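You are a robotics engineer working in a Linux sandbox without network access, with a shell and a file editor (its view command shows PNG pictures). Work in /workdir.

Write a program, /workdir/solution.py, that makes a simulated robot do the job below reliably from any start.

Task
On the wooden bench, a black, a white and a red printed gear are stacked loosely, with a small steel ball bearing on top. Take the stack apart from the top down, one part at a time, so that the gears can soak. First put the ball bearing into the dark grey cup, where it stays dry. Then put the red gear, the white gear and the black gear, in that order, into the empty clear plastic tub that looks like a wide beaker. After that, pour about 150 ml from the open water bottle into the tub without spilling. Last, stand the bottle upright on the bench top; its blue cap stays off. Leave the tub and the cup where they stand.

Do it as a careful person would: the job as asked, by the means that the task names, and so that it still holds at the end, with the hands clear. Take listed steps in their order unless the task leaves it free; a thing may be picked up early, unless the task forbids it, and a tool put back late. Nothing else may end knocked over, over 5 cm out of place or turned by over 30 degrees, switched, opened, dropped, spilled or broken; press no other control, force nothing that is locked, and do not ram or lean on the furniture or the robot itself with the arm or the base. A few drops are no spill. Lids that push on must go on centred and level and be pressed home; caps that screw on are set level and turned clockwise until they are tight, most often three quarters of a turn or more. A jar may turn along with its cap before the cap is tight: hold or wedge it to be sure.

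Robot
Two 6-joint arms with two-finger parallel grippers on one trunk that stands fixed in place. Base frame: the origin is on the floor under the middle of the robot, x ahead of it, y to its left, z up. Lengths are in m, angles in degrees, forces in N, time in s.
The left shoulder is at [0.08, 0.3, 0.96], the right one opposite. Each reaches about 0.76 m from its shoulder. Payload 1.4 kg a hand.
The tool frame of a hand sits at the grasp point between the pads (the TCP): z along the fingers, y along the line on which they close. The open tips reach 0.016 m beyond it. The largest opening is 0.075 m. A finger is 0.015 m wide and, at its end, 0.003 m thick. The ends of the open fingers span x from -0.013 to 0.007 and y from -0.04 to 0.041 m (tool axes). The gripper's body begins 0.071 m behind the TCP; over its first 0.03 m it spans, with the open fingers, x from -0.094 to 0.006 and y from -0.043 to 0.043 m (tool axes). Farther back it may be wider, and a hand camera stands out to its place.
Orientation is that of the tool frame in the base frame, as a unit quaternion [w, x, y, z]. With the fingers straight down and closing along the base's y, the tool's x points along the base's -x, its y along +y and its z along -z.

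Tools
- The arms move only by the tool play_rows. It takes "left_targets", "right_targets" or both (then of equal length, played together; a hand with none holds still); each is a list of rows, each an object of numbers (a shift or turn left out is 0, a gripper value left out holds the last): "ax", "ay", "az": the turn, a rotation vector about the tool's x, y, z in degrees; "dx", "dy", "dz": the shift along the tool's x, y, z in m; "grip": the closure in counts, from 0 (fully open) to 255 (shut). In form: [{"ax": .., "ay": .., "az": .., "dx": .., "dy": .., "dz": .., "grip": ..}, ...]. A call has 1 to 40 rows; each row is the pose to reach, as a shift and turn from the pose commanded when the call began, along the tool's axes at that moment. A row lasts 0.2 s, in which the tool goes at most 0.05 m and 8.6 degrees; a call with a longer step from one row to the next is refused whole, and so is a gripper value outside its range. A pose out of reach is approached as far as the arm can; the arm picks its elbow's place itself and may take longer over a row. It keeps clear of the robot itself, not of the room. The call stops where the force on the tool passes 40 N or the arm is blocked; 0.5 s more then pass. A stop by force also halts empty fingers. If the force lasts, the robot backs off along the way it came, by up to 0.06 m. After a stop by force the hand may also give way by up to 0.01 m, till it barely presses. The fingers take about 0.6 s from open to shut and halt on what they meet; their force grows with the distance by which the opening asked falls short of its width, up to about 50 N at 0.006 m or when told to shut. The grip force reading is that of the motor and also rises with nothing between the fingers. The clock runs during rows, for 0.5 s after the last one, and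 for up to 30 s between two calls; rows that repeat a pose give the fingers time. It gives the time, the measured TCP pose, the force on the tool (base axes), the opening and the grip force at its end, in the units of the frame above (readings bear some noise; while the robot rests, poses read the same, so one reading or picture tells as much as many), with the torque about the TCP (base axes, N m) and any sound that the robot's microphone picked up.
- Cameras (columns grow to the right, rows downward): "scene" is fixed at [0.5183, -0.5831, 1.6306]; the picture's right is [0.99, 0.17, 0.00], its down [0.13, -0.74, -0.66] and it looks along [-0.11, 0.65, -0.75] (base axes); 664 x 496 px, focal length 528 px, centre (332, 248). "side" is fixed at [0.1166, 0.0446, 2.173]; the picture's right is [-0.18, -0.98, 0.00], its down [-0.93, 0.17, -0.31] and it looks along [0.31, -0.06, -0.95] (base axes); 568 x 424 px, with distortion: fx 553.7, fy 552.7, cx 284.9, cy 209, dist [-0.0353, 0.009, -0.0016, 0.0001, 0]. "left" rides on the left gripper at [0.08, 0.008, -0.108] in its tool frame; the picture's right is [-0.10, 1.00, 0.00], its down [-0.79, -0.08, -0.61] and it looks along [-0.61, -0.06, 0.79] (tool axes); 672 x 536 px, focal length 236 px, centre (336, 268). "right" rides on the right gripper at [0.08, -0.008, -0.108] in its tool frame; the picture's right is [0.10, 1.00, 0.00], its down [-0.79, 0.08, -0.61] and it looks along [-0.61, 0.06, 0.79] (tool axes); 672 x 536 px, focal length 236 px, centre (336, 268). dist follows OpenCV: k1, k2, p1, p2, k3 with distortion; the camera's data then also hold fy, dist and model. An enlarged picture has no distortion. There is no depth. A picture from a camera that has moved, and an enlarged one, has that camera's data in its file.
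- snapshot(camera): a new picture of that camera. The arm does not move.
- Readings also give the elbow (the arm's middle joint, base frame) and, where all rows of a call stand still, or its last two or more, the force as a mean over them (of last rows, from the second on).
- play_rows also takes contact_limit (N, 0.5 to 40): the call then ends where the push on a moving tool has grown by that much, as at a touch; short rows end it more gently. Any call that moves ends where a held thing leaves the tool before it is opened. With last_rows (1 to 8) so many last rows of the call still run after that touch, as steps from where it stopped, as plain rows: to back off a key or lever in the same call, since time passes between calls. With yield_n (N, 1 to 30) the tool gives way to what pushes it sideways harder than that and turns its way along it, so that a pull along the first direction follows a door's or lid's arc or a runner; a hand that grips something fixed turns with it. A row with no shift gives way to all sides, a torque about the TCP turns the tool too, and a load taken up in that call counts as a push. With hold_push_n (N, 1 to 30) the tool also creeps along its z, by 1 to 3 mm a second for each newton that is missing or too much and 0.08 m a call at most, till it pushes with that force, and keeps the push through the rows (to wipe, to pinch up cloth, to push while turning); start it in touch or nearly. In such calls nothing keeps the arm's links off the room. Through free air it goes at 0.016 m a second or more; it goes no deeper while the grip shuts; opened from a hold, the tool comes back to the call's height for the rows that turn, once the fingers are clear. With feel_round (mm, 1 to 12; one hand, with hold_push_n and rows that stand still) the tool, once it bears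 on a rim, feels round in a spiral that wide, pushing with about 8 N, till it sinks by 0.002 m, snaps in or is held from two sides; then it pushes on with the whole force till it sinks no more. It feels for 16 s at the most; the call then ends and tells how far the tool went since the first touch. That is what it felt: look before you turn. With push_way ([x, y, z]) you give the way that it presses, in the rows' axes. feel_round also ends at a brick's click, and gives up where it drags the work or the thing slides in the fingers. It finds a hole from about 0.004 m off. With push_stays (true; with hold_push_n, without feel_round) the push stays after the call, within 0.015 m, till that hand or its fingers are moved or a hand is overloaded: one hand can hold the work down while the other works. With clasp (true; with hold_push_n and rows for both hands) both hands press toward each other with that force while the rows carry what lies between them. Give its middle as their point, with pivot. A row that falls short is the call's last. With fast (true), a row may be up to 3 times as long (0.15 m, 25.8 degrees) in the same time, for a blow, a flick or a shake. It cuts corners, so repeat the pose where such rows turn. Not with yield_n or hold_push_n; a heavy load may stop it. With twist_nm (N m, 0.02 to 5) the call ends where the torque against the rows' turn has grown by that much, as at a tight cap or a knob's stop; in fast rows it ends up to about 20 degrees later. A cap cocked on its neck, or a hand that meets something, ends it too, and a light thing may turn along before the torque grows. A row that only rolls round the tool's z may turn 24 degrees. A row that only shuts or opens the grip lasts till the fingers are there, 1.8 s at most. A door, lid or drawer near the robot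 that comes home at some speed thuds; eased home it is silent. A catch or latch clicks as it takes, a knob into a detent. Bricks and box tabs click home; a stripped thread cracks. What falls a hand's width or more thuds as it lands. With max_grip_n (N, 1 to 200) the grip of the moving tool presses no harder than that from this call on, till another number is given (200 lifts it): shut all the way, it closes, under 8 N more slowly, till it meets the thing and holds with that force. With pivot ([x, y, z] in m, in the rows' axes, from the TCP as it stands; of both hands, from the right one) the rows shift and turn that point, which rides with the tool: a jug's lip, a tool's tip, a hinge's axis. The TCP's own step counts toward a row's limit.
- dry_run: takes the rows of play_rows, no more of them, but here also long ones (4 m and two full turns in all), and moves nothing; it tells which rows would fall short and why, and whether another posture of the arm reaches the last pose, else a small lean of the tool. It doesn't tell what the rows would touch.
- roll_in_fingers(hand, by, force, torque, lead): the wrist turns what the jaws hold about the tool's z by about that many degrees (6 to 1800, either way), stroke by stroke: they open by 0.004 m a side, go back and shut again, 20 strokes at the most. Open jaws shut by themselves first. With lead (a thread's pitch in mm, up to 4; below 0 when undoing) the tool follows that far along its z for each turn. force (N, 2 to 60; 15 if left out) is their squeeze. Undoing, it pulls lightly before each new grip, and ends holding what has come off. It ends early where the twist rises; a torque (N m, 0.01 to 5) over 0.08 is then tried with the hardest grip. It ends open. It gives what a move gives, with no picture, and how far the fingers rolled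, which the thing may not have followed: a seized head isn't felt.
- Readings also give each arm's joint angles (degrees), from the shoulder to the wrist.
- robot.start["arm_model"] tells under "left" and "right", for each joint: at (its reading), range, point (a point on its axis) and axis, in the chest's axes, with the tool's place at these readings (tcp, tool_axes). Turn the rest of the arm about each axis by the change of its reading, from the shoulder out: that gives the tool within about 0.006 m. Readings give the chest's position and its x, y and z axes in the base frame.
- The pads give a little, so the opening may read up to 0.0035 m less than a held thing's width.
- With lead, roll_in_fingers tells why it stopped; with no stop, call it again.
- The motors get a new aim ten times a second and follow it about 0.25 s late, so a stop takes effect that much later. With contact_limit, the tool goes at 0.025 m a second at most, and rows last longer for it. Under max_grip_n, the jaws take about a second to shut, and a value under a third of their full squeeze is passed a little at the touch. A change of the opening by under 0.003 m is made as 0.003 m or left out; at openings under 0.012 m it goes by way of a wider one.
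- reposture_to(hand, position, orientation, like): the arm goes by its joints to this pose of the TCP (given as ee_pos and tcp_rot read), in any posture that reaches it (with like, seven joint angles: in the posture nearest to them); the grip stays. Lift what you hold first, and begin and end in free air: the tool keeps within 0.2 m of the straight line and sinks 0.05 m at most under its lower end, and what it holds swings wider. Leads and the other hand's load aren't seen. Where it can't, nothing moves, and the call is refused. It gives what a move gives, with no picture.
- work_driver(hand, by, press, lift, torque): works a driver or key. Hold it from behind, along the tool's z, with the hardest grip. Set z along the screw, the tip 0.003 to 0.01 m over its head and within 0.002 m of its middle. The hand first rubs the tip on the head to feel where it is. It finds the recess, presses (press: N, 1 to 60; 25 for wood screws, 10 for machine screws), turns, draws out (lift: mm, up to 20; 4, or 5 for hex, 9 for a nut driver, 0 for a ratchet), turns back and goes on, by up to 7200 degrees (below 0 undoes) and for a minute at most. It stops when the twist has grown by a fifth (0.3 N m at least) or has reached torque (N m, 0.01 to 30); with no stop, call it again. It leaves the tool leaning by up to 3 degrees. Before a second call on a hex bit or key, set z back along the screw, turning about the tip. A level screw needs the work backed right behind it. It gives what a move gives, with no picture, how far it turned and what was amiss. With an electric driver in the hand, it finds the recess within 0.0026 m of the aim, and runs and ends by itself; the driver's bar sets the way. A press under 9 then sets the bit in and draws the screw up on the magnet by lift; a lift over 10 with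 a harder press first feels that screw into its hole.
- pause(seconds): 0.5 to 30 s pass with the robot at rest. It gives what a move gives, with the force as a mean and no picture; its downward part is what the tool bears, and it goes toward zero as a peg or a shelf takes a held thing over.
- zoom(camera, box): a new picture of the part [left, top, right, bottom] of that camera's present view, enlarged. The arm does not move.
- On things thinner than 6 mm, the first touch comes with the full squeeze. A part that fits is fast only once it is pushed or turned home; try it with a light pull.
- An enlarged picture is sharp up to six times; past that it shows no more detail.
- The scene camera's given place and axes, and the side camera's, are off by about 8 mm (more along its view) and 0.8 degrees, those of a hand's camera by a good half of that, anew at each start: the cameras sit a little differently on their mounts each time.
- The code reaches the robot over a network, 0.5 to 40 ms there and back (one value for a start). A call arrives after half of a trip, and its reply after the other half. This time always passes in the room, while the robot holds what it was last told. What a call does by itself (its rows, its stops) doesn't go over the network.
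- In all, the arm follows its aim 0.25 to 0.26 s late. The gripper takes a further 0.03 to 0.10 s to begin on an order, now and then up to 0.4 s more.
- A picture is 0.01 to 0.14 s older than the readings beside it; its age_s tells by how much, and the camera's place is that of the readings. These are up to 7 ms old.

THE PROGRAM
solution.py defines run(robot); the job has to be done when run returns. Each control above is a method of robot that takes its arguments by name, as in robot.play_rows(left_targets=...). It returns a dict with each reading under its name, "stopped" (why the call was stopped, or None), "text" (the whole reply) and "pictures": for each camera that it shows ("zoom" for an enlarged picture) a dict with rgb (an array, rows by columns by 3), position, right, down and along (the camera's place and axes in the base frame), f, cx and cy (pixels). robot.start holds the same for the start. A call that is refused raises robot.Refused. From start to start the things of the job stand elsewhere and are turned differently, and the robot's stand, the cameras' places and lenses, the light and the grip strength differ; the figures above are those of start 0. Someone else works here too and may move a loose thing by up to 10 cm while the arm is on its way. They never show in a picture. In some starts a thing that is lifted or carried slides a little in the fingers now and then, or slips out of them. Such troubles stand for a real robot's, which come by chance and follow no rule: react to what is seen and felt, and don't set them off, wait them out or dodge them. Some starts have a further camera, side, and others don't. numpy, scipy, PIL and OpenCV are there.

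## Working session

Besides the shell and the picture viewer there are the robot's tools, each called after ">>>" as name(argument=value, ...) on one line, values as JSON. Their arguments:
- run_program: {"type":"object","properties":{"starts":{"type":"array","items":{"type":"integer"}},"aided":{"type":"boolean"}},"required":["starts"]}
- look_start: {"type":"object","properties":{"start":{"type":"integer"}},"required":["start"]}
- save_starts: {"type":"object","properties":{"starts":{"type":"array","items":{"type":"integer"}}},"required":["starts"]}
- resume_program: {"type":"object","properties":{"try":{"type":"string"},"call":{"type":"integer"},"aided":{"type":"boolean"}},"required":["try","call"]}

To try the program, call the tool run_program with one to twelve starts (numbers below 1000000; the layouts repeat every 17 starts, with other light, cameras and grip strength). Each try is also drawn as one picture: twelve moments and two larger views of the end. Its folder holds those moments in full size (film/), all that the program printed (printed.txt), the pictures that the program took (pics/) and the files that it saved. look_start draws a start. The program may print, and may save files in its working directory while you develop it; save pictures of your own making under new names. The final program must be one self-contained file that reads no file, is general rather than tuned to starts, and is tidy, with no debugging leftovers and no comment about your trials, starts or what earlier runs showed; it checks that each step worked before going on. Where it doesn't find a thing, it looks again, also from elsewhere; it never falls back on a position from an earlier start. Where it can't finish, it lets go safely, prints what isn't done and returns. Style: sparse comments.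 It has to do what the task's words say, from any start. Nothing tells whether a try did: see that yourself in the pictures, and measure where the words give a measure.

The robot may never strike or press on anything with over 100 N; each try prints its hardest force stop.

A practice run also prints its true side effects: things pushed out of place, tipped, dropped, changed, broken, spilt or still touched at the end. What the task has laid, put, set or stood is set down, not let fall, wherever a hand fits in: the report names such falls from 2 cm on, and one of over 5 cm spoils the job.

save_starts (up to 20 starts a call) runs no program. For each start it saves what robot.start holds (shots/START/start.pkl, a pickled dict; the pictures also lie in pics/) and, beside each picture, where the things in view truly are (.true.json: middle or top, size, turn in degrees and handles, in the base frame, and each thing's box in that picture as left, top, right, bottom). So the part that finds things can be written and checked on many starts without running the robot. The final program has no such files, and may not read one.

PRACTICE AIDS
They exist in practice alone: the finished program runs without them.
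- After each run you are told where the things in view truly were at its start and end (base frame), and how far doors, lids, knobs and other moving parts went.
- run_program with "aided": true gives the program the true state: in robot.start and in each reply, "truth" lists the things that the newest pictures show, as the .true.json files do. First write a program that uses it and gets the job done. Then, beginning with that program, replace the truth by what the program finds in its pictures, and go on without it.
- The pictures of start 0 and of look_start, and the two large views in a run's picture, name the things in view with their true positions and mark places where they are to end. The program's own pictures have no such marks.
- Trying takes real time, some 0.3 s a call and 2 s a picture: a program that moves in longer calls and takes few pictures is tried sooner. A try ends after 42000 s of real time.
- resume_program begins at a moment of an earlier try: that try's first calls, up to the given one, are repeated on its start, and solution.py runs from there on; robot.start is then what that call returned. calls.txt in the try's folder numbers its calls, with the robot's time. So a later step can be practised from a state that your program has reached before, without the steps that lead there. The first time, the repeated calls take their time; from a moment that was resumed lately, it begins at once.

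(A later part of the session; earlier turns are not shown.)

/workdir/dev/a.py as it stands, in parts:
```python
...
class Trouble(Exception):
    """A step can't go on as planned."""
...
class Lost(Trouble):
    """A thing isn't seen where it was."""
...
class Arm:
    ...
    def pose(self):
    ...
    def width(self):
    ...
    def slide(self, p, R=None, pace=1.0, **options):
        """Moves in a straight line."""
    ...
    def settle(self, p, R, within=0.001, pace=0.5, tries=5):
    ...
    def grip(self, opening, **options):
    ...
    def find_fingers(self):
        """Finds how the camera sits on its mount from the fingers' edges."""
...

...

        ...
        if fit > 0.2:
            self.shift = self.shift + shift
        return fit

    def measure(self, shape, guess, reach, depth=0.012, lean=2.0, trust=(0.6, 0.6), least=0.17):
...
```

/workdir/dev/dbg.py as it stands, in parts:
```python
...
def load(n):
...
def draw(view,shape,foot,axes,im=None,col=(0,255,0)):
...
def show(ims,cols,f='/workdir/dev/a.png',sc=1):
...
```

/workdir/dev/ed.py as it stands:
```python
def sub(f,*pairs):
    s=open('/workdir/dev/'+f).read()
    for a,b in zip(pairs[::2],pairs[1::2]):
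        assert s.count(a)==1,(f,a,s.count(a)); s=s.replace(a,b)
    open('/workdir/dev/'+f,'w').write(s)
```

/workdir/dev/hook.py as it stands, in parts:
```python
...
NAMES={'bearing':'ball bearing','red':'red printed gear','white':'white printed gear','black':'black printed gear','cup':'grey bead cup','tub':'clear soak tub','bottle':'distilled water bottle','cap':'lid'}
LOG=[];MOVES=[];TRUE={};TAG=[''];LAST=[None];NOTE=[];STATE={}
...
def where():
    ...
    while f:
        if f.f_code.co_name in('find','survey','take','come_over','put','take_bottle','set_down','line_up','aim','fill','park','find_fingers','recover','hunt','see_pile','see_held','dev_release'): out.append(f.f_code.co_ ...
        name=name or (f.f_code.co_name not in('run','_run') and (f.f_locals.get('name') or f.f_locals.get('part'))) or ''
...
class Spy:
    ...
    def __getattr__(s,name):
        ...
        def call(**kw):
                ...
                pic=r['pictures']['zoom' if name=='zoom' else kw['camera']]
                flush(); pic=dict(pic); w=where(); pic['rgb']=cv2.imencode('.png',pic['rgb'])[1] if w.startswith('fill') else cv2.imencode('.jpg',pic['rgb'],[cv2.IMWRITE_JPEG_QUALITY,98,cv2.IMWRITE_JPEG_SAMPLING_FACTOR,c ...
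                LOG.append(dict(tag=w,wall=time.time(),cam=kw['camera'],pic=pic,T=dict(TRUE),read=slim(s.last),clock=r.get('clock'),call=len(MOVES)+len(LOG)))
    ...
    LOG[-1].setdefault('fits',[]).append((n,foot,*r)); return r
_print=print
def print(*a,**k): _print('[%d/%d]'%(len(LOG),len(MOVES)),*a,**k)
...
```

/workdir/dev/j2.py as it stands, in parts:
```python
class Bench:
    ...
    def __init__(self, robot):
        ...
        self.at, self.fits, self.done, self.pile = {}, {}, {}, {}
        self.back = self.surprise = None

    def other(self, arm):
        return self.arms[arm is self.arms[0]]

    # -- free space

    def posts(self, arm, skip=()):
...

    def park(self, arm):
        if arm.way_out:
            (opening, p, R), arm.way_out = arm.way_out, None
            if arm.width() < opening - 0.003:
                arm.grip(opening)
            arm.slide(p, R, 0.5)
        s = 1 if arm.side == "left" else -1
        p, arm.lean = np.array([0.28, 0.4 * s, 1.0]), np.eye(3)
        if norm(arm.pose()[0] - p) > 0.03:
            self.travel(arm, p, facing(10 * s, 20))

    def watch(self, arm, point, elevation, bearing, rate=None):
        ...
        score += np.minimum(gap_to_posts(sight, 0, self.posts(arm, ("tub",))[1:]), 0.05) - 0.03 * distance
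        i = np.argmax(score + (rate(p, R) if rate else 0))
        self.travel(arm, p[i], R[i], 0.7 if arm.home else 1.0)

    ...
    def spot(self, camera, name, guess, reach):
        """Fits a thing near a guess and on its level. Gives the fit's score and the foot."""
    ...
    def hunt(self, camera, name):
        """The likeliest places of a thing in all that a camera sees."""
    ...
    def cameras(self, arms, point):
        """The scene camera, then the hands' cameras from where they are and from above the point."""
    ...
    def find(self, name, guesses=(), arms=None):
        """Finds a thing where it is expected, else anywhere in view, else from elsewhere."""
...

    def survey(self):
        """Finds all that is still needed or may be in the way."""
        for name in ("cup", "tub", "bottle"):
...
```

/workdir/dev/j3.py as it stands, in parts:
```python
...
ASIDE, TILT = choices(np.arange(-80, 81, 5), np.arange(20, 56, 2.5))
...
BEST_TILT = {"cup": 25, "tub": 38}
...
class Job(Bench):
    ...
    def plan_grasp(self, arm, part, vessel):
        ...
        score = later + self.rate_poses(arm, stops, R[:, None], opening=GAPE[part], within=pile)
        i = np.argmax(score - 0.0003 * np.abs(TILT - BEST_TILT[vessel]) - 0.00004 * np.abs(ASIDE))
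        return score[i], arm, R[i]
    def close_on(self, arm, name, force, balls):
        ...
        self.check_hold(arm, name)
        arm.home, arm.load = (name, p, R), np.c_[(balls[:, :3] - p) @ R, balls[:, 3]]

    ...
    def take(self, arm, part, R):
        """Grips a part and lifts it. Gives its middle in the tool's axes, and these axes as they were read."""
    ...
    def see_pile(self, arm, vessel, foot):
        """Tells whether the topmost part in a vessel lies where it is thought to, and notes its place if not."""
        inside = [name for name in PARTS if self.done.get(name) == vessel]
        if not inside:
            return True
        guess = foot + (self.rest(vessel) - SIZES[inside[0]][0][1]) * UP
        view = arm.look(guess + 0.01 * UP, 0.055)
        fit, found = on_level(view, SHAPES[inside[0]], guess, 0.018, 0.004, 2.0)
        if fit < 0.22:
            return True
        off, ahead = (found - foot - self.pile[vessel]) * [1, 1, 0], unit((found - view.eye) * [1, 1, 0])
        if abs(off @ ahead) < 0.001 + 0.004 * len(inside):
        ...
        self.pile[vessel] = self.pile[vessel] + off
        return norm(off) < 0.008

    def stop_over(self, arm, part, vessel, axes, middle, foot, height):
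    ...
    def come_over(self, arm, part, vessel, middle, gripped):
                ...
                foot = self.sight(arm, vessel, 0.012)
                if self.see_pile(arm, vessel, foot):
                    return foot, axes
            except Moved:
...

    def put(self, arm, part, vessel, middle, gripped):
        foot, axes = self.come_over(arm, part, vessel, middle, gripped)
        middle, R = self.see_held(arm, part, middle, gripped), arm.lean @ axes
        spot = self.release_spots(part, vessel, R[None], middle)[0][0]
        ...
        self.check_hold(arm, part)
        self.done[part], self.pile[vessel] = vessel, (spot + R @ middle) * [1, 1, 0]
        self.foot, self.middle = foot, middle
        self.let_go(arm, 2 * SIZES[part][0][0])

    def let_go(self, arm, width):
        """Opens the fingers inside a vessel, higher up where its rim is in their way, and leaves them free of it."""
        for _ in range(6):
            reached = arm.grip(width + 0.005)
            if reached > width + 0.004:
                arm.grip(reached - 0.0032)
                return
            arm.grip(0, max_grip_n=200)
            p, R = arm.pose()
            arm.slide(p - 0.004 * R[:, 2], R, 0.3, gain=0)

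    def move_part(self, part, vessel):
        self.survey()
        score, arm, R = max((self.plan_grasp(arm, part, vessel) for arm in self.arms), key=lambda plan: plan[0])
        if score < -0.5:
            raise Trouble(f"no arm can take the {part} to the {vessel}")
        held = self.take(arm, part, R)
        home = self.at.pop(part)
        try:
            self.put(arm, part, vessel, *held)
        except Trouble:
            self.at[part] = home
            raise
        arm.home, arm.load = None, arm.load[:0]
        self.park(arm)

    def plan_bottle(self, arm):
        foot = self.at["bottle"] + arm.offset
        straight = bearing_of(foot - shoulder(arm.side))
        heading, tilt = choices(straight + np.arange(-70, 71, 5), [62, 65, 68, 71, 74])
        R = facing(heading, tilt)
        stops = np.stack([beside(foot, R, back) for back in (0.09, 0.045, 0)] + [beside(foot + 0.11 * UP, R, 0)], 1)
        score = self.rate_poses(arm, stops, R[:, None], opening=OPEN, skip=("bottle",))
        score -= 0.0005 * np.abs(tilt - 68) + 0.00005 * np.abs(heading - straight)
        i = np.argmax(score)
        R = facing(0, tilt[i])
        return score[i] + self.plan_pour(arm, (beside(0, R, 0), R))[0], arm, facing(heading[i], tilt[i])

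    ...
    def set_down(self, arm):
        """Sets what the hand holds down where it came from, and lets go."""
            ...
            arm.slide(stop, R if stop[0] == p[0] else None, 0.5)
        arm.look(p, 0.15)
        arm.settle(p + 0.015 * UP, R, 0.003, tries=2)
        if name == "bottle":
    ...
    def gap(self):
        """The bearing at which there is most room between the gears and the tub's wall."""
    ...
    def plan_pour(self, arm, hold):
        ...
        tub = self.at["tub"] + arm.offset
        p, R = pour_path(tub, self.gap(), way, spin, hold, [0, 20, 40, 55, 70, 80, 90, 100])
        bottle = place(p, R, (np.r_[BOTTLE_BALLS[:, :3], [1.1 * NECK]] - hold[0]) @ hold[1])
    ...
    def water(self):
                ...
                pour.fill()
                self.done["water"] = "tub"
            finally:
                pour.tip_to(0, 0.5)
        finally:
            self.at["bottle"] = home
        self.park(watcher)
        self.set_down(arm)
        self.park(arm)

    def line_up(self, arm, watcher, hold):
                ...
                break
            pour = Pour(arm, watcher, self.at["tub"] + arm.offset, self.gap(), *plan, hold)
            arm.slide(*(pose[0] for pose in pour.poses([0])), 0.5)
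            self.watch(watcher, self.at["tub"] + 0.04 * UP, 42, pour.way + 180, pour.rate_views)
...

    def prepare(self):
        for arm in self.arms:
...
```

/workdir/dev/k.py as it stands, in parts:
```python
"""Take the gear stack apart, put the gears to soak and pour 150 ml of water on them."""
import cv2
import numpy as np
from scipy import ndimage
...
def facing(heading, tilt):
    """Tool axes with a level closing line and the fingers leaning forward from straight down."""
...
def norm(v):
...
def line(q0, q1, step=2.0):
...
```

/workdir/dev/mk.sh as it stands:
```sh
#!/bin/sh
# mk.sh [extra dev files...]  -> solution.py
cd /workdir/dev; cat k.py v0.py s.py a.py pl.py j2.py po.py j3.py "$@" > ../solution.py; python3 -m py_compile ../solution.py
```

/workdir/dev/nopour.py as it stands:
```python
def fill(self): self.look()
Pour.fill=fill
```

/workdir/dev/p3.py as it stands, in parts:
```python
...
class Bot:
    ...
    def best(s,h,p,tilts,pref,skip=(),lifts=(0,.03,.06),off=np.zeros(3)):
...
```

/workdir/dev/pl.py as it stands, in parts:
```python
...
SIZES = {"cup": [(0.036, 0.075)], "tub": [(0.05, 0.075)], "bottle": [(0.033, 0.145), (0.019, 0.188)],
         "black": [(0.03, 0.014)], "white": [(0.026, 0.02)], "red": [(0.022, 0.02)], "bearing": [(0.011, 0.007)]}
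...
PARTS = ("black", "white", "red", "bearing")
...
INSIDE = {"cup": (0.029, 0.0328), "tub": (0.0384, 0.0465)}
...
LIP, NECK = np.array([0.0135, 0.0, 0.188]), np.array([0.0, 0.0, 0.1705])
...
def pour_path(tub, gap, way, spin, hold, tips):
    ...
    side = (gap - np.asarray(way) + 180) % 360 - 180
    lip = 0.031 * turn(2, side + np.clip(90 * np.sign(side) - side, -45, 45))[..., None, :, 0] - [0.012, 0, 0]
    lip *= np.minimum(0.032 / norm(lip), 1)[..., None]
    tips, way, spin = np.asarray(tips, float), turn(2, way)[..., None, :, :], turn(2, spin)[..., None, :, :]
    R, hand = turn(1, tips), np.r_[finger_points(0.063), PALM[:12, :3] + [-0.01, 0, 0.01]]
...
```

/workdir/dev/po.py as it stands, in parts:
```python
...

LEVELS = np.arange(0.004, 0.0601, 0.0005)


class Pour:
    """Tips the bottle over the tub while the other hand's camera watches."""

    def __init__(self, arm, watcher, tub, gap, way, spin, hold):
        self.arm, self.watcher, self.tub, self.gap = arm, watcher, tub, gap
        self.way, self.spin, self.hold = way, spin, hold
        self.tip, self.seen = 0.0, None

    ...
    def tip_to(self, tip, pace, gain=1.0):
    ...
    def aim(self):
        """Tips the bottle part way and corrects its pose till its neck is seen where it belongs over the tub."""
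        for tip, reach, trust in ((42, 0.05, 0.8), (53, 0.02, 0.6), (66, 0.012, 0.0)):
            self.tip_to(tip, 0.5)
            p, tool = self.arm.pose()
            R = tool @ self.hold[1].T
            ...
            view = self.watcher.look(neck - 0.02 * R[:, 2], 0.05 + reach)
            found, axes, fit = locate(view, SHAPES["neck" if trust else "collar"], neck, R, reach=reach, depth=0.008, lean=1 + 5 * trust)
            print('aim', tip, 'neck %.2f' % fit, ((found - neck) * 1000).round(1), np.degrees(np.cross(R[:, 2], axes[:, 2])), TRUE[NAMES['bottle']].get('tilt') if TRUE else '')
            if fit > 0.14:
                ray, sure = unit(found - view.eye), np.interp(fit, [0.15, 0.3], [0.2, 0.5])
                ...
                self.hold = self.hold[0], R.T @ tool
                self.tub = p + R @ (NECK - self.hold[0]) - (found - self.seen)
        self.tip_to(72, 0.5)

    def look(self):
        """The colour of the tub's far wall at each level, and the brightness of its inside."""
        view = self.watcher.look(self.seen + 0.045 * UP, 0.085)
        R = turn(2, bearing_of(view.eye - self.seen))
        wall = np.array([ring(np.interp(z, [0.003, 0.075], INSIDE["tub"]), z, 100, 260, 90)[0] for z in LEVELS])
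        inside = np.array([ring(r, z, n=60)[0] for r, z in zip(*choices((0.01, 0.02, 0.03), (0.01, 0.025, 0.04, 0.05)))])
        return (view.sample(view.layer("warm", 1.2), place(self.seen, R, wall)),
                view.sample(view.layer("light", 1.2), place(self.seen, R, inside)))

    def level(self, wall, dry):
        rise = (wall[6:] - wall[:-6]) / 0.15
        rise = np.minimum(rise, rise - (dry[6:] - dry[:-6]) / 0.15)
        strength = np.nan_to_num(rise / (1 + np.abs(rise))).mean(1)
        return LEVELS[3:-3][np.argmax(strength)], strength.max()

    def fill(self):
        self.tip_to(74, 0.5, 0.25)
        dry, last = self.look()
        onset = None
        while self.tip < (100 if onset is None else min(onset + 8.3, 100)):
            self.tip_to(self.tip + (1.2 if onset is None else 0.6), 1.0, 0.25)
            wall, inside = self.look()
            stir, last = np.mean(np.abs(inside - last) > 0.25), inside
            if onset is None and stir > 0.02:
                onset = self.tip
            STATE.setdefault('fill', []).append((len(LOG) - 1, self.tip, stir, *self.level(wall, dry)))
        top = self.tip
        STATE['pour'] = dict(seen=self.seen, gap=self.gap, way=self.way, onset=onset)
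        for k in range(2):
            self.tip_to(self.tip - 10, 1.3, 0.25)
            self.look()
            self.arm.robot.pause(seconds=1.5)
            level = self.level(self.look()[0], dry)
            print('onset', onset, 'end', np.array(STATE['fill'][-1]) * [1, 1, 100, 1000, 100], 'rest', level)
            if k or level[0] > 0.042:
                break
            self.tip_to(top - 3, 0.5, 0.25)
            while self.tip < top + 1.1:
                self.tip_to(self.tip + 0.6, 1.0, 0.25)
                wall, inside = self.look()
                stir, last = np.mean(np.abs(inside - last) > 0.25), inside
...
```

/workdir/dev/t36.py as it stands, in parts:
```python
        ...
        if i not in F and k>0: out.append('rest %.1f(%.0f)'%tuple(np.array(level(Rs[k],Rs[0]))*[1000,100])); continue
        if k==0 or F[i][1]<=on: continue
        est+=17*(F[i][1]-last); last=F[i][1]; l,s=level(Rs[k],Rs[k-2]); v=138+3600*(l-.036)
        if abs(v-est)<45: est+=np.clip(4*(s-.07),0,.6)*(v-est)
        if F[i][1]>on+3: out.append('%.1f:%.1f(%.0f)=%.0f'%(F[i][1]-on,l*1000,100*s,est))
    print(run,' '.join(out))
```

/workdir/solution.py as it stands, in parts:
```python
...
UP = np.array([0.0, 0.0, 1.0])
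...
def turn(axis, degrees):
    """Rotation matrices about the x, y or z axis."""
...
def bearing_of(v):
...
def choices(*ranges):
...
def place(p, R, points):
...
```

```bash
cd /workdir/dev; cat > t39.py <<'E'
import sys
exec(open('/workdir/solution.py').read().split('# ---- dev hook')[0]); exec(open('/workdir/dev/dbg.py').read())
for r in sys.argv[1:]:
    L,M,S=load(r); seen=S['pour']['seen']; F={f[0]:f for f in S['fill']}; idx=[i for i,e in enumerate(L) if e['tag'].startswith('fill')]
    out=[];dry=None
    for i in idx[:-6]:
        view=View(L[i]['pic']); R=turn(2,bearing_of(view.eye-seen))
        inside=np.array([ring(r_,z,n=60)[0] for r_,z in zip(*choices((0.01,0.02,0.03),(0.01,0.025,0.04,0.05)))])
        x=view.sample(view.layer('light',1.2),place(seen,R,inside))
        if dry is None: dry=last=x
        out.append('%.1f:%.1f/%.0f'%(F[i][1] if i in F else 0,100*np.mean(np.abs(x-last)>.25),100*np.mean(np.abs(x-dry)>.25))); last=x
    print(r,' '.join(out))
E
python3 t39.py 026:72 026:86 026:98 026:101; ls ../runs | tail -12
```

```text
026:72 0.0:0.0/0 75.2:0.1/0 76.4:0.1/0 77.6:0.6/1 78.8:0.1/1 80.0:4.0/6 80.6:2.2/4 81.2:16.2/20 81.8:2.1/21 82.4:2.5/19 83.0:2.5/19 83.6:2.4/22 84.2:1.0/21 84.8:4.4/25 85.4:1.4/25 86.0:0.8/25 86.6:1.7/24 87.2:3.1/24 87.8:1.7/29 88.4:5.0/27 0.0:5.6/27 0.0:4.3/27 86.0:0.1/28 86.6:3.3/28 87.2:11.4/43
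026:86 0.0:0.0/0 75.2:1.0/1 76.4:0.8/4 77.6:0.3/6 78.8:1.7/8 80.0:0.1/9 81.2:0.7/8 82.4:0.0/8 83.6:0.4/10 84.8:0.0/12 86.0:0.0/16 87.2:0.4/14 88.4:1.5/13 89.6:1.4/13 90.8:2.1/16 91.4:37.2/36 92.0:4.3/37 92.6:1.8/38 93.2:1.8/43 93.8:3.1/37 94.4:1.0/36 95.0:1.1/37 95.6:1.4/37 96.2:1.5/38 96.8:3.2/38 97.4:4.4/42 98.0:1.9/38 98.6:1.7/37 99.2:1.5/36 0.0:6.1/38 0.0:2.5/38 96.8:14.0/42 97.4:4.9/44 98.0:6.8/46
026:98 0.0:0.0/0 75.2:0.3/0 76.4:1.0/0 77.6:0.1/0 78.8:0.0/0 80.0:0.3/0 81.2:0.1/0 82.4:0.7/0 83.6:0.4/1 84.8:0.3/1 86.0:0.6/1 87.2:8.2/7 87.8:38.9/41 88.4:29.9/40 89.0:61.1/55 89.6:4.0/53 90.2:9.0/56 90.8:7.1/61 91.4:7.4/60 92.0:9.6/61 92.6:7.6/58 93.2:7.9/59
026:101 0.0:0.0/0 75.2:0.0/0 76.4:0.0/0 77.6:0.0/0 78.8:0.1/0 80.0:0.0/0 81.2:0.0/0 82.4:0.0/0 83.6:0.1/0 84.8:11.9/11 85.4:17.1/20 86.0:55.7/56 86.6:31.0/57 87.2:3.2/56 87.8:6.1/57 88.4:5.3/58 89.0:2.6/59 89.6:7.2/60 90.2:3.9/60 90.8:4.0/58 91.4:7.9/63 92.0:14.7/60 92.6:8.8/63 93.2:7.4/63 0.0:10.8/66 0.0:3.1/65 90.8:15.3/67 91.4:0.8/68 92.0:0.6/62
024_start80
024_start82
025_start101
025_start68
025_start72
025_start82
025_start86
025_start98
026_start101
026_start72
026_start86
026_start98
```

```bash
cd /workdir/dev; sed -e 's/if k==0 or F\[i\]\[1\]<=on: continue/if k<2: continue/' -e 's/if F\[i\]\[1\]>on+3: out/if F[i][1]<on+3.1: out/' t36.py > t36b.py; python3 t36b.py 026:72 026:86 026:98 026:101 | sed 's/=[-0-9]*//g'
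```

```text
026:72 -3.6:28.0(6) -2.4:56.5(3) -1.2:55.5(9) 0.0:56.0(7) 0.6:40.5(7) 1.2:53.5(8) 1.8:36.5(6) 2.4:42.0(6) 3.0:41.5(5) rest 37.5(34) rest 40.0(33) rest 45.5(50) rest 45.5(50)
026:86 -14.4:22.0(5) -13.2:48.0(4) -12.0:49.5(4) -10.8:49.5(5) -9.6:49.5(5) -8.4:49.0(4) -7.2:48.5(3) -6.0:49.5(5) -4.8:49.5(4) -3.6:42.0(4) -2.4:21.0(6) -1.2:35.5(5) 0.0:48.5(4) 0.6:17.5(6) 1.2:17.5(13) 1.8:38.0(10) 2.4:49.0(6) 3.0:17.5(8) rest 40.0(25) rest 40.0(26) rest 49.5(58) rest 49.5(58)
026:98 -10.8:56.5(7) -9.6:56.5(8) -8.4:50.0(10) -7.2:50.0(6) -6.0:56.5(11) -4.8:56.0(9) -3.6:55.5(8) -2.4:50.0(8) -1.2:40.0(8) 0.0:46.5(6) 0.6:43.0(12) 1.2:38.0(8) 1.8:54.5(7) 2.4:54.5(11) 3.0:53.0(7) rest 36.5(28) rest 43.5(49)
026:101 -8.4:44.0(5) -7.2:47.0(5) -6.0:46.5(4) -4.8:44.5(5) -3.6:47.5(5) -2.4:47.0(4) -1.2:55.5(7) 0.0:42.0(11) 0.6:41.0(11) 1.2:29.5(10) 1.8:36.0(16) 2.4:41.0(10) 3.0:41.0(10) rest 38.5(45) rest 38.0(43) rest 46.0(66) rest 46.0(68)
```

```bash
cd /workdir/dev; cat > t40.py <<'E'
import sys
exec(open('/workdir/solution.py').read().split('# ---- dev hook')[0]); exec(open('/workdir/dev/dbg.py').read())
np.set_printoptions(precision=1,suppress=True,linewidth=200)
ims=[]
for r in sys.argv[1:]:
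    L,M,S=load(r); seen=S['pour']['seen']; idx=[i for i,e in enumerate(L) if e['tag'].startswith('fill')]
    lu=[e for e in L if e['tag'].startswith('line_up')]
    print(r,'line_up',['%s %.2f'%(f[0],f[4]) for e in lu for f in e.get('fits',[])])
    for i in (idx[0],idx[-1]):
        view=View(L[i]['pic']); f,A,s=locate(view,SHAPES['tub'],seen,reach=0.012,depth=0.003,lean=1.0)
        print('  at',SHAPES['tub'].rate(view,(seen+.05*UP)[None],np.eye(3)[None],.001).round(2)*100,'fit %.2f'%s,(f-seen)*1000,'displaced',[ '%.2f'%locate(view,SHAPES['tub'],seen+d,reach=0.006,depth=0.003,lean=1.0)[2] for d in np.array([[.03,0,0],[-.03,0,0],[0,.03,0],[0,-.03,0]])])
        ims.append(draw(view,SHAPES['tub'],f,A))
show(ims,4,sc=.5)
E
python3 t40.py 026:72 026:86 026:98 026:101
```

```text
026:72 line_up ['tub 0.36']
  at [47.] fit 0.44 [ 0.1 -0.3 -0.1] displaced ['0.07', '0.05', '0.38', '0.20']
  at [27.] fit 0.28 [-0.8  3.2  1.6] displaced ['0.07', '0.04', '0.22', '0.20']
026:86 line_up ['tub 0.36']
  at [42.] fit 0.42 [-0.2 -0.  -0.1] displaced ['0.09', '0.05', '0.39', '0.23']
  at [14.] fit 0.23 [0.6 4.7 0.7] displaced ['0.06', '0.02', '0.22', '0.19']
026:98 line_up ['tub 0.33']
  at [36.] fit 0.34 [ 0.1 -0.1 -0.4] displaced ['0.08', '0.05', '0.16', '0.27']
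  at [17.] fit 0.19 [-2.5 -4.  -1.5] displaced ['0.06', '0.04', '0.20', '0.16']
026:101 line_up ['tub 0.37']
  at [48.] fit 0.44 [-0.7  0.8  0.5] displaced ['0.07', '0.42', '0.35', '0.26']
  at [25.] fit 0.29 [-3.3  4.4  3. ] displaced ['0.27', '0.22', '0.10', '0.21']
```

View /workdir/dev/a.png

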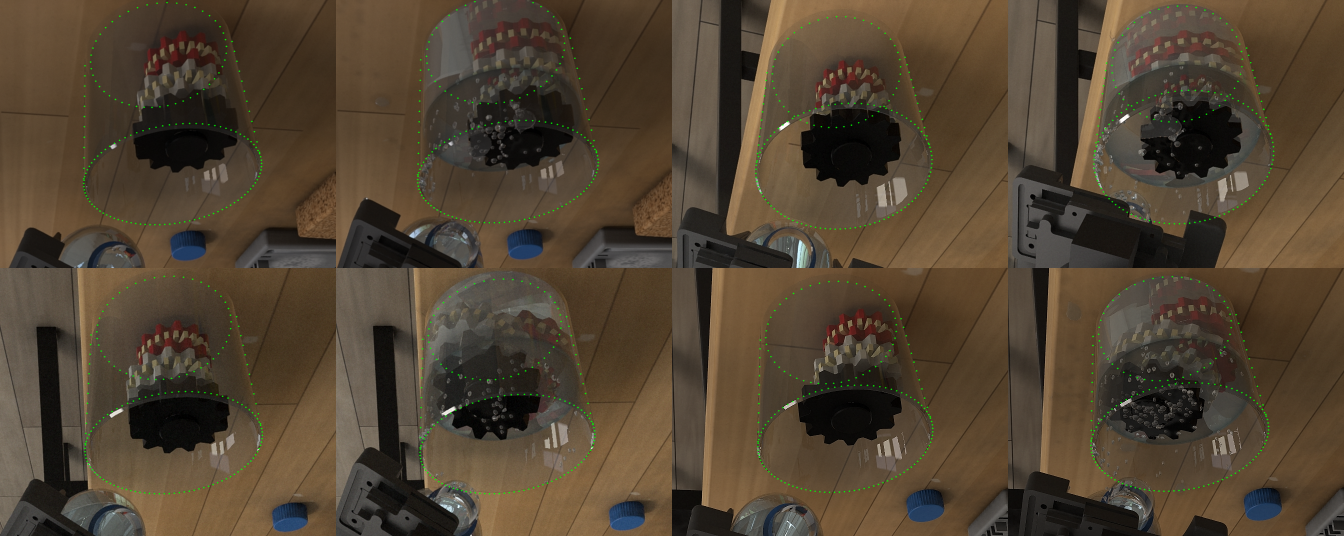

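```bash
cd /workdir/dev; for f in a pl j2 po j3; do cp $f.py ${f}_d.py; done
cat > /tmp/e1.py <<'E'
from ed import sub
sub('pl.py','''    lip = 0.031 * turn(2, side + np.clip(90 * np.sign(side) - side, -45, 45))[..., None, :, 0] - [0.012, 0, 0]
    lip *= np.minimum(0.032 / norm(lip), 1)[..., None]
''','''    lip = [0.026, 0.035, 0] * turn(2, side + np.clip(90 * np.sign(side) - side, -45, 45))[..., None, :, 0] - [0.004, 0, 0]
''')
sub('a.py','''            self.shift = self.shift + shift
        return fit
''','''            self.shift = self.shift + shift
''')
s=open('po.py').read()
s=s[:s.index('    def look(self):')]+'''    def look(self):
        """How the colour of the tub's far wall changes with height, the brightness of its inside, and its outline's fit."""
        view = self.watcher.look(self.seen + 0.045 * UP, 0.085)
        R = turn(2, bearing_of(view.eye - self.seen))
        wall = np.array([ring(np.interp(z, [0.003, 0.075], INSIDE["tub"]), z, 100, 260, 90)[0] for z in LEVELS])
        inside = np.array([ring(r, z, n=60)[0] for r, z in zip(*choices((0.01, 0.02, 0.03), (0.01, 0.025, 0.04, 0.05)))])
        warm, light, inside = (view.sample(view.layer(name, 1.2), place(self.seen, R, points))
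                               for name, points in (("warm", wall), ("light", wall), ("light", inside)))
        fit = SHAPES["tub"].rate(view, self.seen[None] + SHAPES["tub"].middle * UP, np.eye(3)[None], 0.002)[0]
        return Look(np.nan_to_num((warm[6:] - warm[:-6]) * (light[6:] - light[:-6] < 0.55) / 0.15), inside, fit)

    def stream(self, onset):
        """Tips on till enough has run out, going by the tip since the water's onset and by the rising water line."""
        looks = 2 * [self.look()]
        while self.poured < WANTED - 5 and self.tip < LAST_TIP:
            step, running = 0.6 if onset < LAST_TIP else 1.2, self.tip >= onset
            self.tip_to(self.tip + step, 1.0, 0.25)
            looks.append(self.look())
            if running:
                self.poured += ML_PER_DEGREE * step
                level, strength = water_line(looks[-1], looks[-3])
                error = volume(level + 0.004) - self.poured
                if abs(error) < np.interp(strength, [0.17, 0.3], [45, 150]):
                    self.poured += np.clip(4 * (strength - 0.07), 0, 0.6) * error
            elif onset == LAST_TIP and changed(looks[-1], looks[-2]) > 0.04:
                onset = self.tip

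    def gauge(self, dry):
        """Reads how much is in the tub once the water has calmed."""
        lines = []
        for seconds in (2.5, 0.5, 0.6):
            self.arm.robot.pause(seconds=seconds)
            look = self.look()
            lines.append(water_line(look, dry))
        level, strength = np.median(lines, axis=0)
        if strength > 0.15:
            return volume(level)
        return self.poured if changed(look, dry) > 0.12 else 0.0

    def fill(self):
        self.tip_to(74, 0.5, 0.25)
        dry, onset = self.look(), LAST_TIP
        if dry.fit < 0.08 and not self.poured:
            raise Lost("the tub isn't under the bottle")
        while True:
            self.stream(onset)
            top = self.tip
            self.tip_to(top - 10, 1.3, 0.25)
            self.poured = self.gauge(dry)
            if self.poured > ENOUGH:
                return
            if top >= LAST_TIP:
                raise Trouble(f"only {self.poured:.0f} ml have run out")
            self.tip_to(top - 3, 0.5, 0.25)
            onset = top - 1.3 if self.poured else LAST_TIP
'''
open('po.py','w').write(s)
sub('po.py','''LEVELS = np.arange(0.004, 0.0601, 0.0005)
''','''WANTED, ENOUGH, ML_PER_DEGREE, LAST_TIP = 150, 130, 17, 106
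LEVELS = np.arange(0.016, 0.0581, 0.0005)
Look = namedtuple("Look", "wall inside fit")


def volume(level):
    """The water (ml) that stands this high round the three gears."""
    return np.interp(level, [0.003, 0.023, 0.04, 0.06], [0, 76, 133, 240])


def water_line(now, before):
    """The height and the strength of the clearest line that is new on the tub's wall."""
    rise = np.minimum(now.wall, now.wall - before.wall)
    strength = (rise / (1 + np.abs(rise))).mean(1)
    return LEVELS[3:-3][np.argmax(strength)], strength.max() - np.median(strength)


def changed(now, before):
    return np.mean(np.abs(now.inside - before.inside) > 0.25)
''','''way, spin, hold):
        self.arm, self.watcher, self.tub, self.gap = arm, watcher, tub, gap
        self.way, self.spin, self.hold = way, spin, hold
''','''way, spin, hold, poured):
        self.arm, self.watcher, self.tub, self.gap = arm, watcher, tub, gap
        self.way, self.spin, self.hold, self.poured = way, spin, hold, poured
''','''            print('aim', tip, 'neck %.2f' % fit, ((found - neck) * 1000).round(1), np.degrees(np.cross(R[:, 2], axes[:, 2])), TRUE[NAMES['bottle']].get('tilt') if TRUE else '')
''','','''            found, axes, fit = locate(view, SHAPES["neck" if trust else "collar"], neck, R, reach=reach, depth=0.008, lean=1 + 5 * trust)
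''','''            found, axes, fit = locate(view, SHAPES["neck" if trust else "collar"], neck, R, reach, 0.008, 1 + 5 * trust)
''')
sub('k.py','import cv2\n','from collections import namedtuple\n\nimport cv2\n')
E
PYTHONPATH=. python3 /tmp/e1.py; cat > t41.py <<'E'
import sys,glob
exec(open('/workdir/solution.py').read().split('# ---- dev hook')[0]); exec(open('/workdir/dev/dbg.py').read())
for d in sorted(glob.glob('/workdir/runs/02[56]_*')):
    r=d.split('/')[-1].replace('_start',':'); L=load(r)[0]
    print(r,' '.join('%s:%s'%(e['tag'],','.join('%.2f'%f[4] for f in e.get('fits',[]))) for e in L if e['tag'].startswith(('aim','see_pile'))))
E
./mk.sh hook.py; python3 t41.py
```

```text
025:101 
025:68 see_pile white:0.31 see_pile black:0.35 aim :0.18 aim :0.24 aim :0.17
025:72 see_pile white:0.31 see_pile black:0.36 aim :0.30 aim :0.25 aim :0.22
025:82 see_pile white:0.32 see_pile black:0.34 aim :0.22 aim :0.13 aim :0.10
025:86 see_pile white:0.30 see_pile black:0.34 aim :0.31 aim :0.21 aim :0.06
025:98 see_pile white:0.29 see_pile black:0.30 see_pile black:0.14 aim :0.30 aim :0.27 aim :0.11
026:101 see_pile white:0.30 see_pile black:0.33 see_pile :0.46 aim :0.23 aim :0.27 aim :0.35
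026:72 see_pile white:0.32 see_pile black:0.35 see_pile :0.42 aim :0.18 aim :0.27 aim :0.27
026:86 see_pile white:0.32 see_pile black:0.36 see_pile :0.46 aim :0.33 aim :0.29 aim :0.26
026:98 see_pile white:0.30 see_pile black:0.31 see_pile :0.46 aim :0.31 aim :0.27 aim :0.20
```

```bash
cd /workdir/dev; cat > /tmp/e2.py <<'E'
from ed import sub
sub('po.py','''        for tip, reach, trust in ((42, 0.05, 0.8), (53, 0.02, 0.6), (66, 0.012, 0.0)):
            self.tip_to(tip, 0.5)
''','''        seen = False
        for tip, reach, trust in ((42, 0.05, 0.8), (53, 0.02, 0.6), (66, 0.012, 0.0)):
            self.tip_to(tip, 0.5)
            reach = reach if seen or not trust else 0.05
''','''                self.tub = p + R @ (NECK - self.hold[0]) - (found - self.seen)
        self.tip_to(72, 0.5)
''','''                self.tub, seen = p + R @ (NECK - self.hold[0]) - (found - self.seen), True
        if not seen:
            raise Lost("the bottle's neck isn't seen over the tub")
        self.tip_to(72, 0.5)
''')
sub('j2.py','''        self.back = self.surprise = None

''','''        self.back = self.surprise = None
        self.poured, self.setbacks, self.rng = 0.0, 0, np.random.default_rng(0)

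''','''    # -- free space
''','''    def best(self, scores):
        """The best of some choices; after setbacks, one of the next best."""
        return np.argmax(scores + 0.0015 * self.setbacks * self.rng.normal(size=len(scores)))

    # -- free space
''','''        i = np.argmax(score + (rate(p, R) if rate else 0))
''','''        i = self.best(score + (rate(p, R) if rate else 0))
''','''            if arm.width() < opening - 0.003:
''','''            if 0.004 < arm.width() < opening - 0.003:
''','''    def survey(self):
''','''    def astray(self, part):
        """Tells whether a part is plainly seen outside the vessels, and notes where."""
        fit, foot = max((self.spot(self.scene, part, guess, 0.008) for guess in self.hunt(self.scene, part)),
                        key=lambda found: found[0], default=(0.0, None))
        if fit < 0.3:
            return False
        self.at[part] = foot
        return True

    def survey(self):
''')
sub('j3.py','''        i = np.argmax(score - 0.0003 * np.abs(TILT - BEST_TILT''','''        i = self.best(score - 0.0003 * np.abs(TILT - BEST_TILT''',
'''        """Tells whether the topmost part in a vessel lies where it is thought to, and notes its place if not."""
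        inside = [name for name in PARTS if self.done.get(name) == vessel]
        if not inside:
            return True
''','''        """Looks for the topmost gear in a vessel. Gives how far it lies from where it was thought to, if it is seen."""
        inside = [name for name in PARTS[:3] if self.done.get(name) == vessel]
        if not inside:
            return None
''','''        if fit < 0.22:
            return True
''','''        if fit < 0.22:
            return None
''','''        return norm(off) < 0.008
''','''        return norm(off)
''','''                if self.see_pile(arm, vessel, foot):
''','''                if (self.see_pile(arm, vessel, foot) or 0) < 0.008:
''','''    def put(self, arm, part, vessel, middle, gripped):
''','''    def put(self, arm, part, vessel, middle, gripped):
        """Lays a part into a vessel and draws the hand out. Gives the vessel's foot."""
''','''        self.done[part], self.pile[vessel] = vessel, (spot + R @ middle) * [1, 1, 0]
        self.foot, self.middle = foot, middle
        self.let_go(arm, 2 * SIZES[part][0][0])
''','''        self.let_go(arm, 2 * SIZES[part][0][0])
        self.pile[vessel] = (spot + R @ middle) * [1, 1, 0]
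        self.draw_back(arm)
        return foot
''','''                arm.grip(reached - 0.0032)
                return
''','''                arm.home, arm.load = None, arm.load[:0]
                arm.grip(reached - 0.0032)
                return
''','''            arm.slide(p - 0.004 * R[:, 2], R, 0.3, gain=0)
''','''            arm.slide(p - 0.004 * R[:, 2], R, 0.3, gain=0)
        raise Trouble("the fingers have no room to open")
''','''    def move_part(self, part, vessel):
        self.survey()
''','''    def move_part(self, part, vessel):
        """Moves a part into a vessel and makes sure that it is there."""
        self.survey()
''','''        held = self.take(arm, part, R)
        home = self.at.pop(part)
        try:
            self.put(arm, part, vessel, *held)
        except Trouble:
            self.at[part] = home
            raise
        arm.home, arm.load = None, arm.load[:0]
        self.park(arm)
''','''        held = self.take(arm, part, R)
        home = self.at.pop(part)
        try:
            foot = self.put(arm, part, vessel, *held)
            self.done[part] = vessel
            sure = part == "bearing" or self.see_pile(arm, vessel, foot) is not None
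        except Trouble as trouble:
            p, R = arm.pose()
            off = norm((p + R @ held[0] - self.at[vessel] - arm.offset)[:2])
            if off > 0.08 or (arm.home and arm.grip(0) > 0.01):
                self.at[part] = home
                raise
            print(trouble)
            self.done[part], sure = vessel, part == "bearing" and off < 0.02
            self.pile.setdefault(vessel, np.zeros(3))
        self.recover()
        if not sure and self.astray(part):
            del self.done[part]
            raise Trouble(f"the {part} isn't in the {vessel}")
''','''        i = np.argmax(score)
        R = facing(0, tilt[i])
''','''        i = self.best(score)
        R = facing(0, tilt[i])
''','''        arm.look(p, 0.15)
        arm.settle(p + 0.015''','''        arm.settle(p + 0.015''','''        arm.look(p, 0.15)
        arm.home''','''        arm.home''','[0, 20, 40, 55, 70, 80, 90, 100])','[0, 20, 40, 55, 70, 80, 90, 102])',
'''        self.survey()
        score, arm, R = max(map(self.plan_bottle''','''        if self.poured > ENOUGH:
            return
        self.survey()
        score, arm, R = max(map(self.plan_bottle''','''                self.done["water"] = "tub"
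            finally:
''','''            finally:
                self.poured = pour.poured
''','''            self.at["bottle"] = home
        self.park(watcher)
        self.set_down(arm)
        self.park(arm)
''','''            self.at["bottle"] = home
        self.recover()
''','''self.gap(), *plan, hold)
''','''self.gap(), *plan, hold, self.poured)
''')
s=open('j3.py').read()
s=s[:s.index('    def prepare(self):')]+'''    def check_bottle(self):
        self.recover()
        self.find("bottle")

    def prepare(self):
        for arm in self.arms:
            arm.slide(arm.pose()[0] + [-0.04, 0, 0.06], pace=0.5)
            self.park(arm)
            arm.find_fingers()

    def recover(self):
        """Sets down what is still held and parks both hands."""
        for arm in sorted(self.arms, key=lambda arm: bool(arm.home)):
            if arm.home and arm.grip(0) > 0.01:
                self.set_down(arm)
            arm.home, arm.load = None, arm.load[:0]
            self.park(arm)

    def attempt(self, step, *arguments):
        """Runs a step; after trouble the hands let go safely and it begins anew."""
        for self.setbacks in range(7):
            try:
                if self.setbacks:
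                    self.recover()
                if self.setbacks < 6:
                    step(*arguments)
                    return True
            except (Trouble, self.robot.Refused) as trouble:
                print(trouble)
        return False


def run(robot):
    job = Job(robot)
    steps = [("get the hands ready", job.prepare),
             ("put the bearing into the cup", job.move_part, "bearing", "cup"),
             *((f"put the {gear} gear into the tub", job.move_part, gear, "tub") for gear in ("red", "white", "black")),
             ("pour the water", job.water), ("stand the bottle upright", job.check_bottle)]
    for i, (_, *step) in enumerate(steps):
        if not job.attempt(*step):
            print("Not done: " + "; ".join(words for words, *_ in steps[i:]))
            return
    print(f"Done, with about {job.poured:.0f} ml poured.")
'''
open('j3.py','w').write(s)
sub('j2.py','''    def park(self, arm):
        if arm.way_out:
''','''    def draw_back(self, arm):
        """Frees the fingers and takes them out of a tight place."""
        if arm.way_out:
''','''            arm.slide(p, R, 0.5)
        s = 1''','''            arm.slide(p, R, 0.5)

    def park(self, arm):
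        self.draw_back(arm)
        s = 1''')
E
PYTHONPATH=. python3 /tmp/e2.py; ./mk.sh; sed -n '/def put/,/def plan_bottle/p' j3.py
```

```text
    def put(self, arm, part, vessel, middle, gripped):
        """Lays a part into a vessel and draws the hand out. Gives the vessel's foot."""
        foot, axes = self.come_over(arm, part, vessel, middle, gripped)
        middle, R = self.see_held(arm, part, middle, gripped), arm.lean @ axes
        spot = self.release_spots(part, vessel, R[None], middle)[0][0]
        arm.way_out = 2 * SIZES[part][0][0] + 0.002, *self.stop_over(arm, part, vessel, axes, middle, foot, 0.135)
        arm.settle(*self.stop_over(arm, part, vessel, axes, middle, foot, spot[2] + 0.026), 0.0015, tries=1)
        arm.settle(*self.stop_over(arm, part, vessel, axes, middle, foot, spot[2] + 0.011), 0.001, 0.3, tries=3)
        arm.slide(foot + spot, R, 0.15, gain=0)
        self.check_hold(arm, part)
        self.let_go(arm, 2 * SIZES[part][0][0])
        self.pile[vessel] = (spot + R @ middle) * [1, 1, 0]
        self.draw_back(arm)
        return foot

    def let_go(self, arm, width):
        """Opens the fingers inside a vessel, higher up where its rim is in their way, and leaves them free of it."""
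        for _ in range(6):
            reached = arm.grip(width + 0.005)
            if reached > width + 0.004:
                arm.home, arm.load = None, arm.load[:0]
                arm.grip(reached - 0.0032)
                return
            arm.grip(0, max_grip_n=200)
            p, R = arm.pose()
            arm.slide(p - 0.004 * R[:, 2], R, 0.3, gain=0)
        raise Trouble("the fingers have no room to open")

    def move_part(self, part, vessel):
        """Moves a part into a vessel and makes sure that it is there."""
        self.survey()
        score, arm, R = max((self.plan_grasp(arm, part, vessel) for arm in self.arms), key=lambda plan: plan[0])
        if score < -0.5:
            raise Trouble(f"no arm can take the {part} to the {vessel}")
        held = self.take(arm, part, R)
        home = self.at.pop(part)
        try:
            foot = self.put(arm, part, vessel, *held)
            self.done[part] = vessel
            sure = part == "bearing" or self.see_pile(arm, vessel, foot) is not None
        except Trouble as trouble:
            p, R = arm.pose()
            off = norm((p + R @ held[0] - self.at[vessel] - arm.offset)[:2])
            if off > 0.08 or (arm.home and arm.grip(0) > 0.01):
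                self.at[part] = home
                raise
            print(trouble)
            self.done[part], sure = vessel, part == "bearing" and off < 0.02
            self.pile.setdefault(vessel, np.zeros(3))
        self.recover()
        if not sure and self.astray(part):
            del self.done[part]
            raise Trouble(f"the {part} isn't in the {vessel}")

    def plan_bottle(self, arm):
```

```bash
cd /workdir/dev; cat > /tmp/e3.py <<'E'
from ed import sub
sub('j2.py','''    def astray(self, part):
        """Tells whether a part is plainly seen outside the vessels, and notes where."""
        fit, foot = max((self.spot(self.scene, part, guess, 0.008) for guess in self.hunt(self.scene, part)),
                        key=lambda found: found[0], default=(0.0, None))
        if fit < 0.3:
            return False
        self.at[part] = foot
        return True
''','''    def astray(self, part, vessel, arms):
        """Tells whether a part that should be in a vessel is plainly seen outside it, and notes where."""
        for camera in self.cameras(arms, self.at[vessel]):
            for guess in self.hunt(camera, part):
                fit, foot = self.spot(camera, part, guess, 0.008)
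                if fit > 0.3:
                    self.at[part] = foot
                    return True
        return False
''')
sub('j3.py','''        self.survey()
        score, arm, R = max((self.plan_grasp''','''        if part in self.done:
            return
        self.survey()
        score, arm, R = max((self.plan_grasp''','''        home = self.at.pop(part)
        try:
''','''        home, searchers = self.at.pop(part), []
        try:
''','''part == "bearing" and off < 0.02
''','''part == "bearing" and off < 0.02
            searchers = [arm, self.other(arm)]
''','self.astray(part):','self.astray(part, vessel, searchers):')
s=open('hook.py').read()
s=s.replace("'dev_release'):","'dev_release','astray','dev_false','gauge'):")
s=s.replace("_print=print","""_look=Pour.look
def look(self):
    r=_look(self); STATE.setdefault('fill',[]).append((len(LOG)-1,self.tip,self.poured,r.fit)); STATE['pour']=dict(seen=self.seen,gap=self.gap,way=self.way); return r
Pour.look=look
_gauge=Pour.gauge
def gauge(self,dry):
    r=_gauge(self,dry); print('gauge: dry fit %.2f top %.1f est %.0f read %.0f'%(dry.fit,self.tip+10,self.poured,r)); return r
Pour.gauge=gauge
_print=print""")
s=s.replace("if w.startswith('fill')","if w.startswith(('fill','gauge'))")
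open('hook.py','w').write(s)
open('false.py','w').write('''
_mp=Job.move_part
def dev_false(self,part):
    print(part,'false',['%.2f'%self.spot(self.scene,part,g,.008)[0] for g in self.hunt(self.scene,part)])
def move_part(self,part,vessel):
    _mp(self,part,vessel); dev_false(self,part)
Job.move_part=move_part
''')
open('nopour.py','w').write('''
def fill(self):
    self.tip_to(68, 0.5, 0.25); print('dry fit %.2f'%self.look().fit)
Pour.fill=fill
''')
E
PYTHONPATH=. python3 /tmp/e3.py; ./mk.sh nopour.py false.py hook.py; free -m; nproc
```

```text
               total        used        free      shared  buff/cache   available
Mem:            3984         328        3352          13         532        3656
Swap:              0           0           0
2
```

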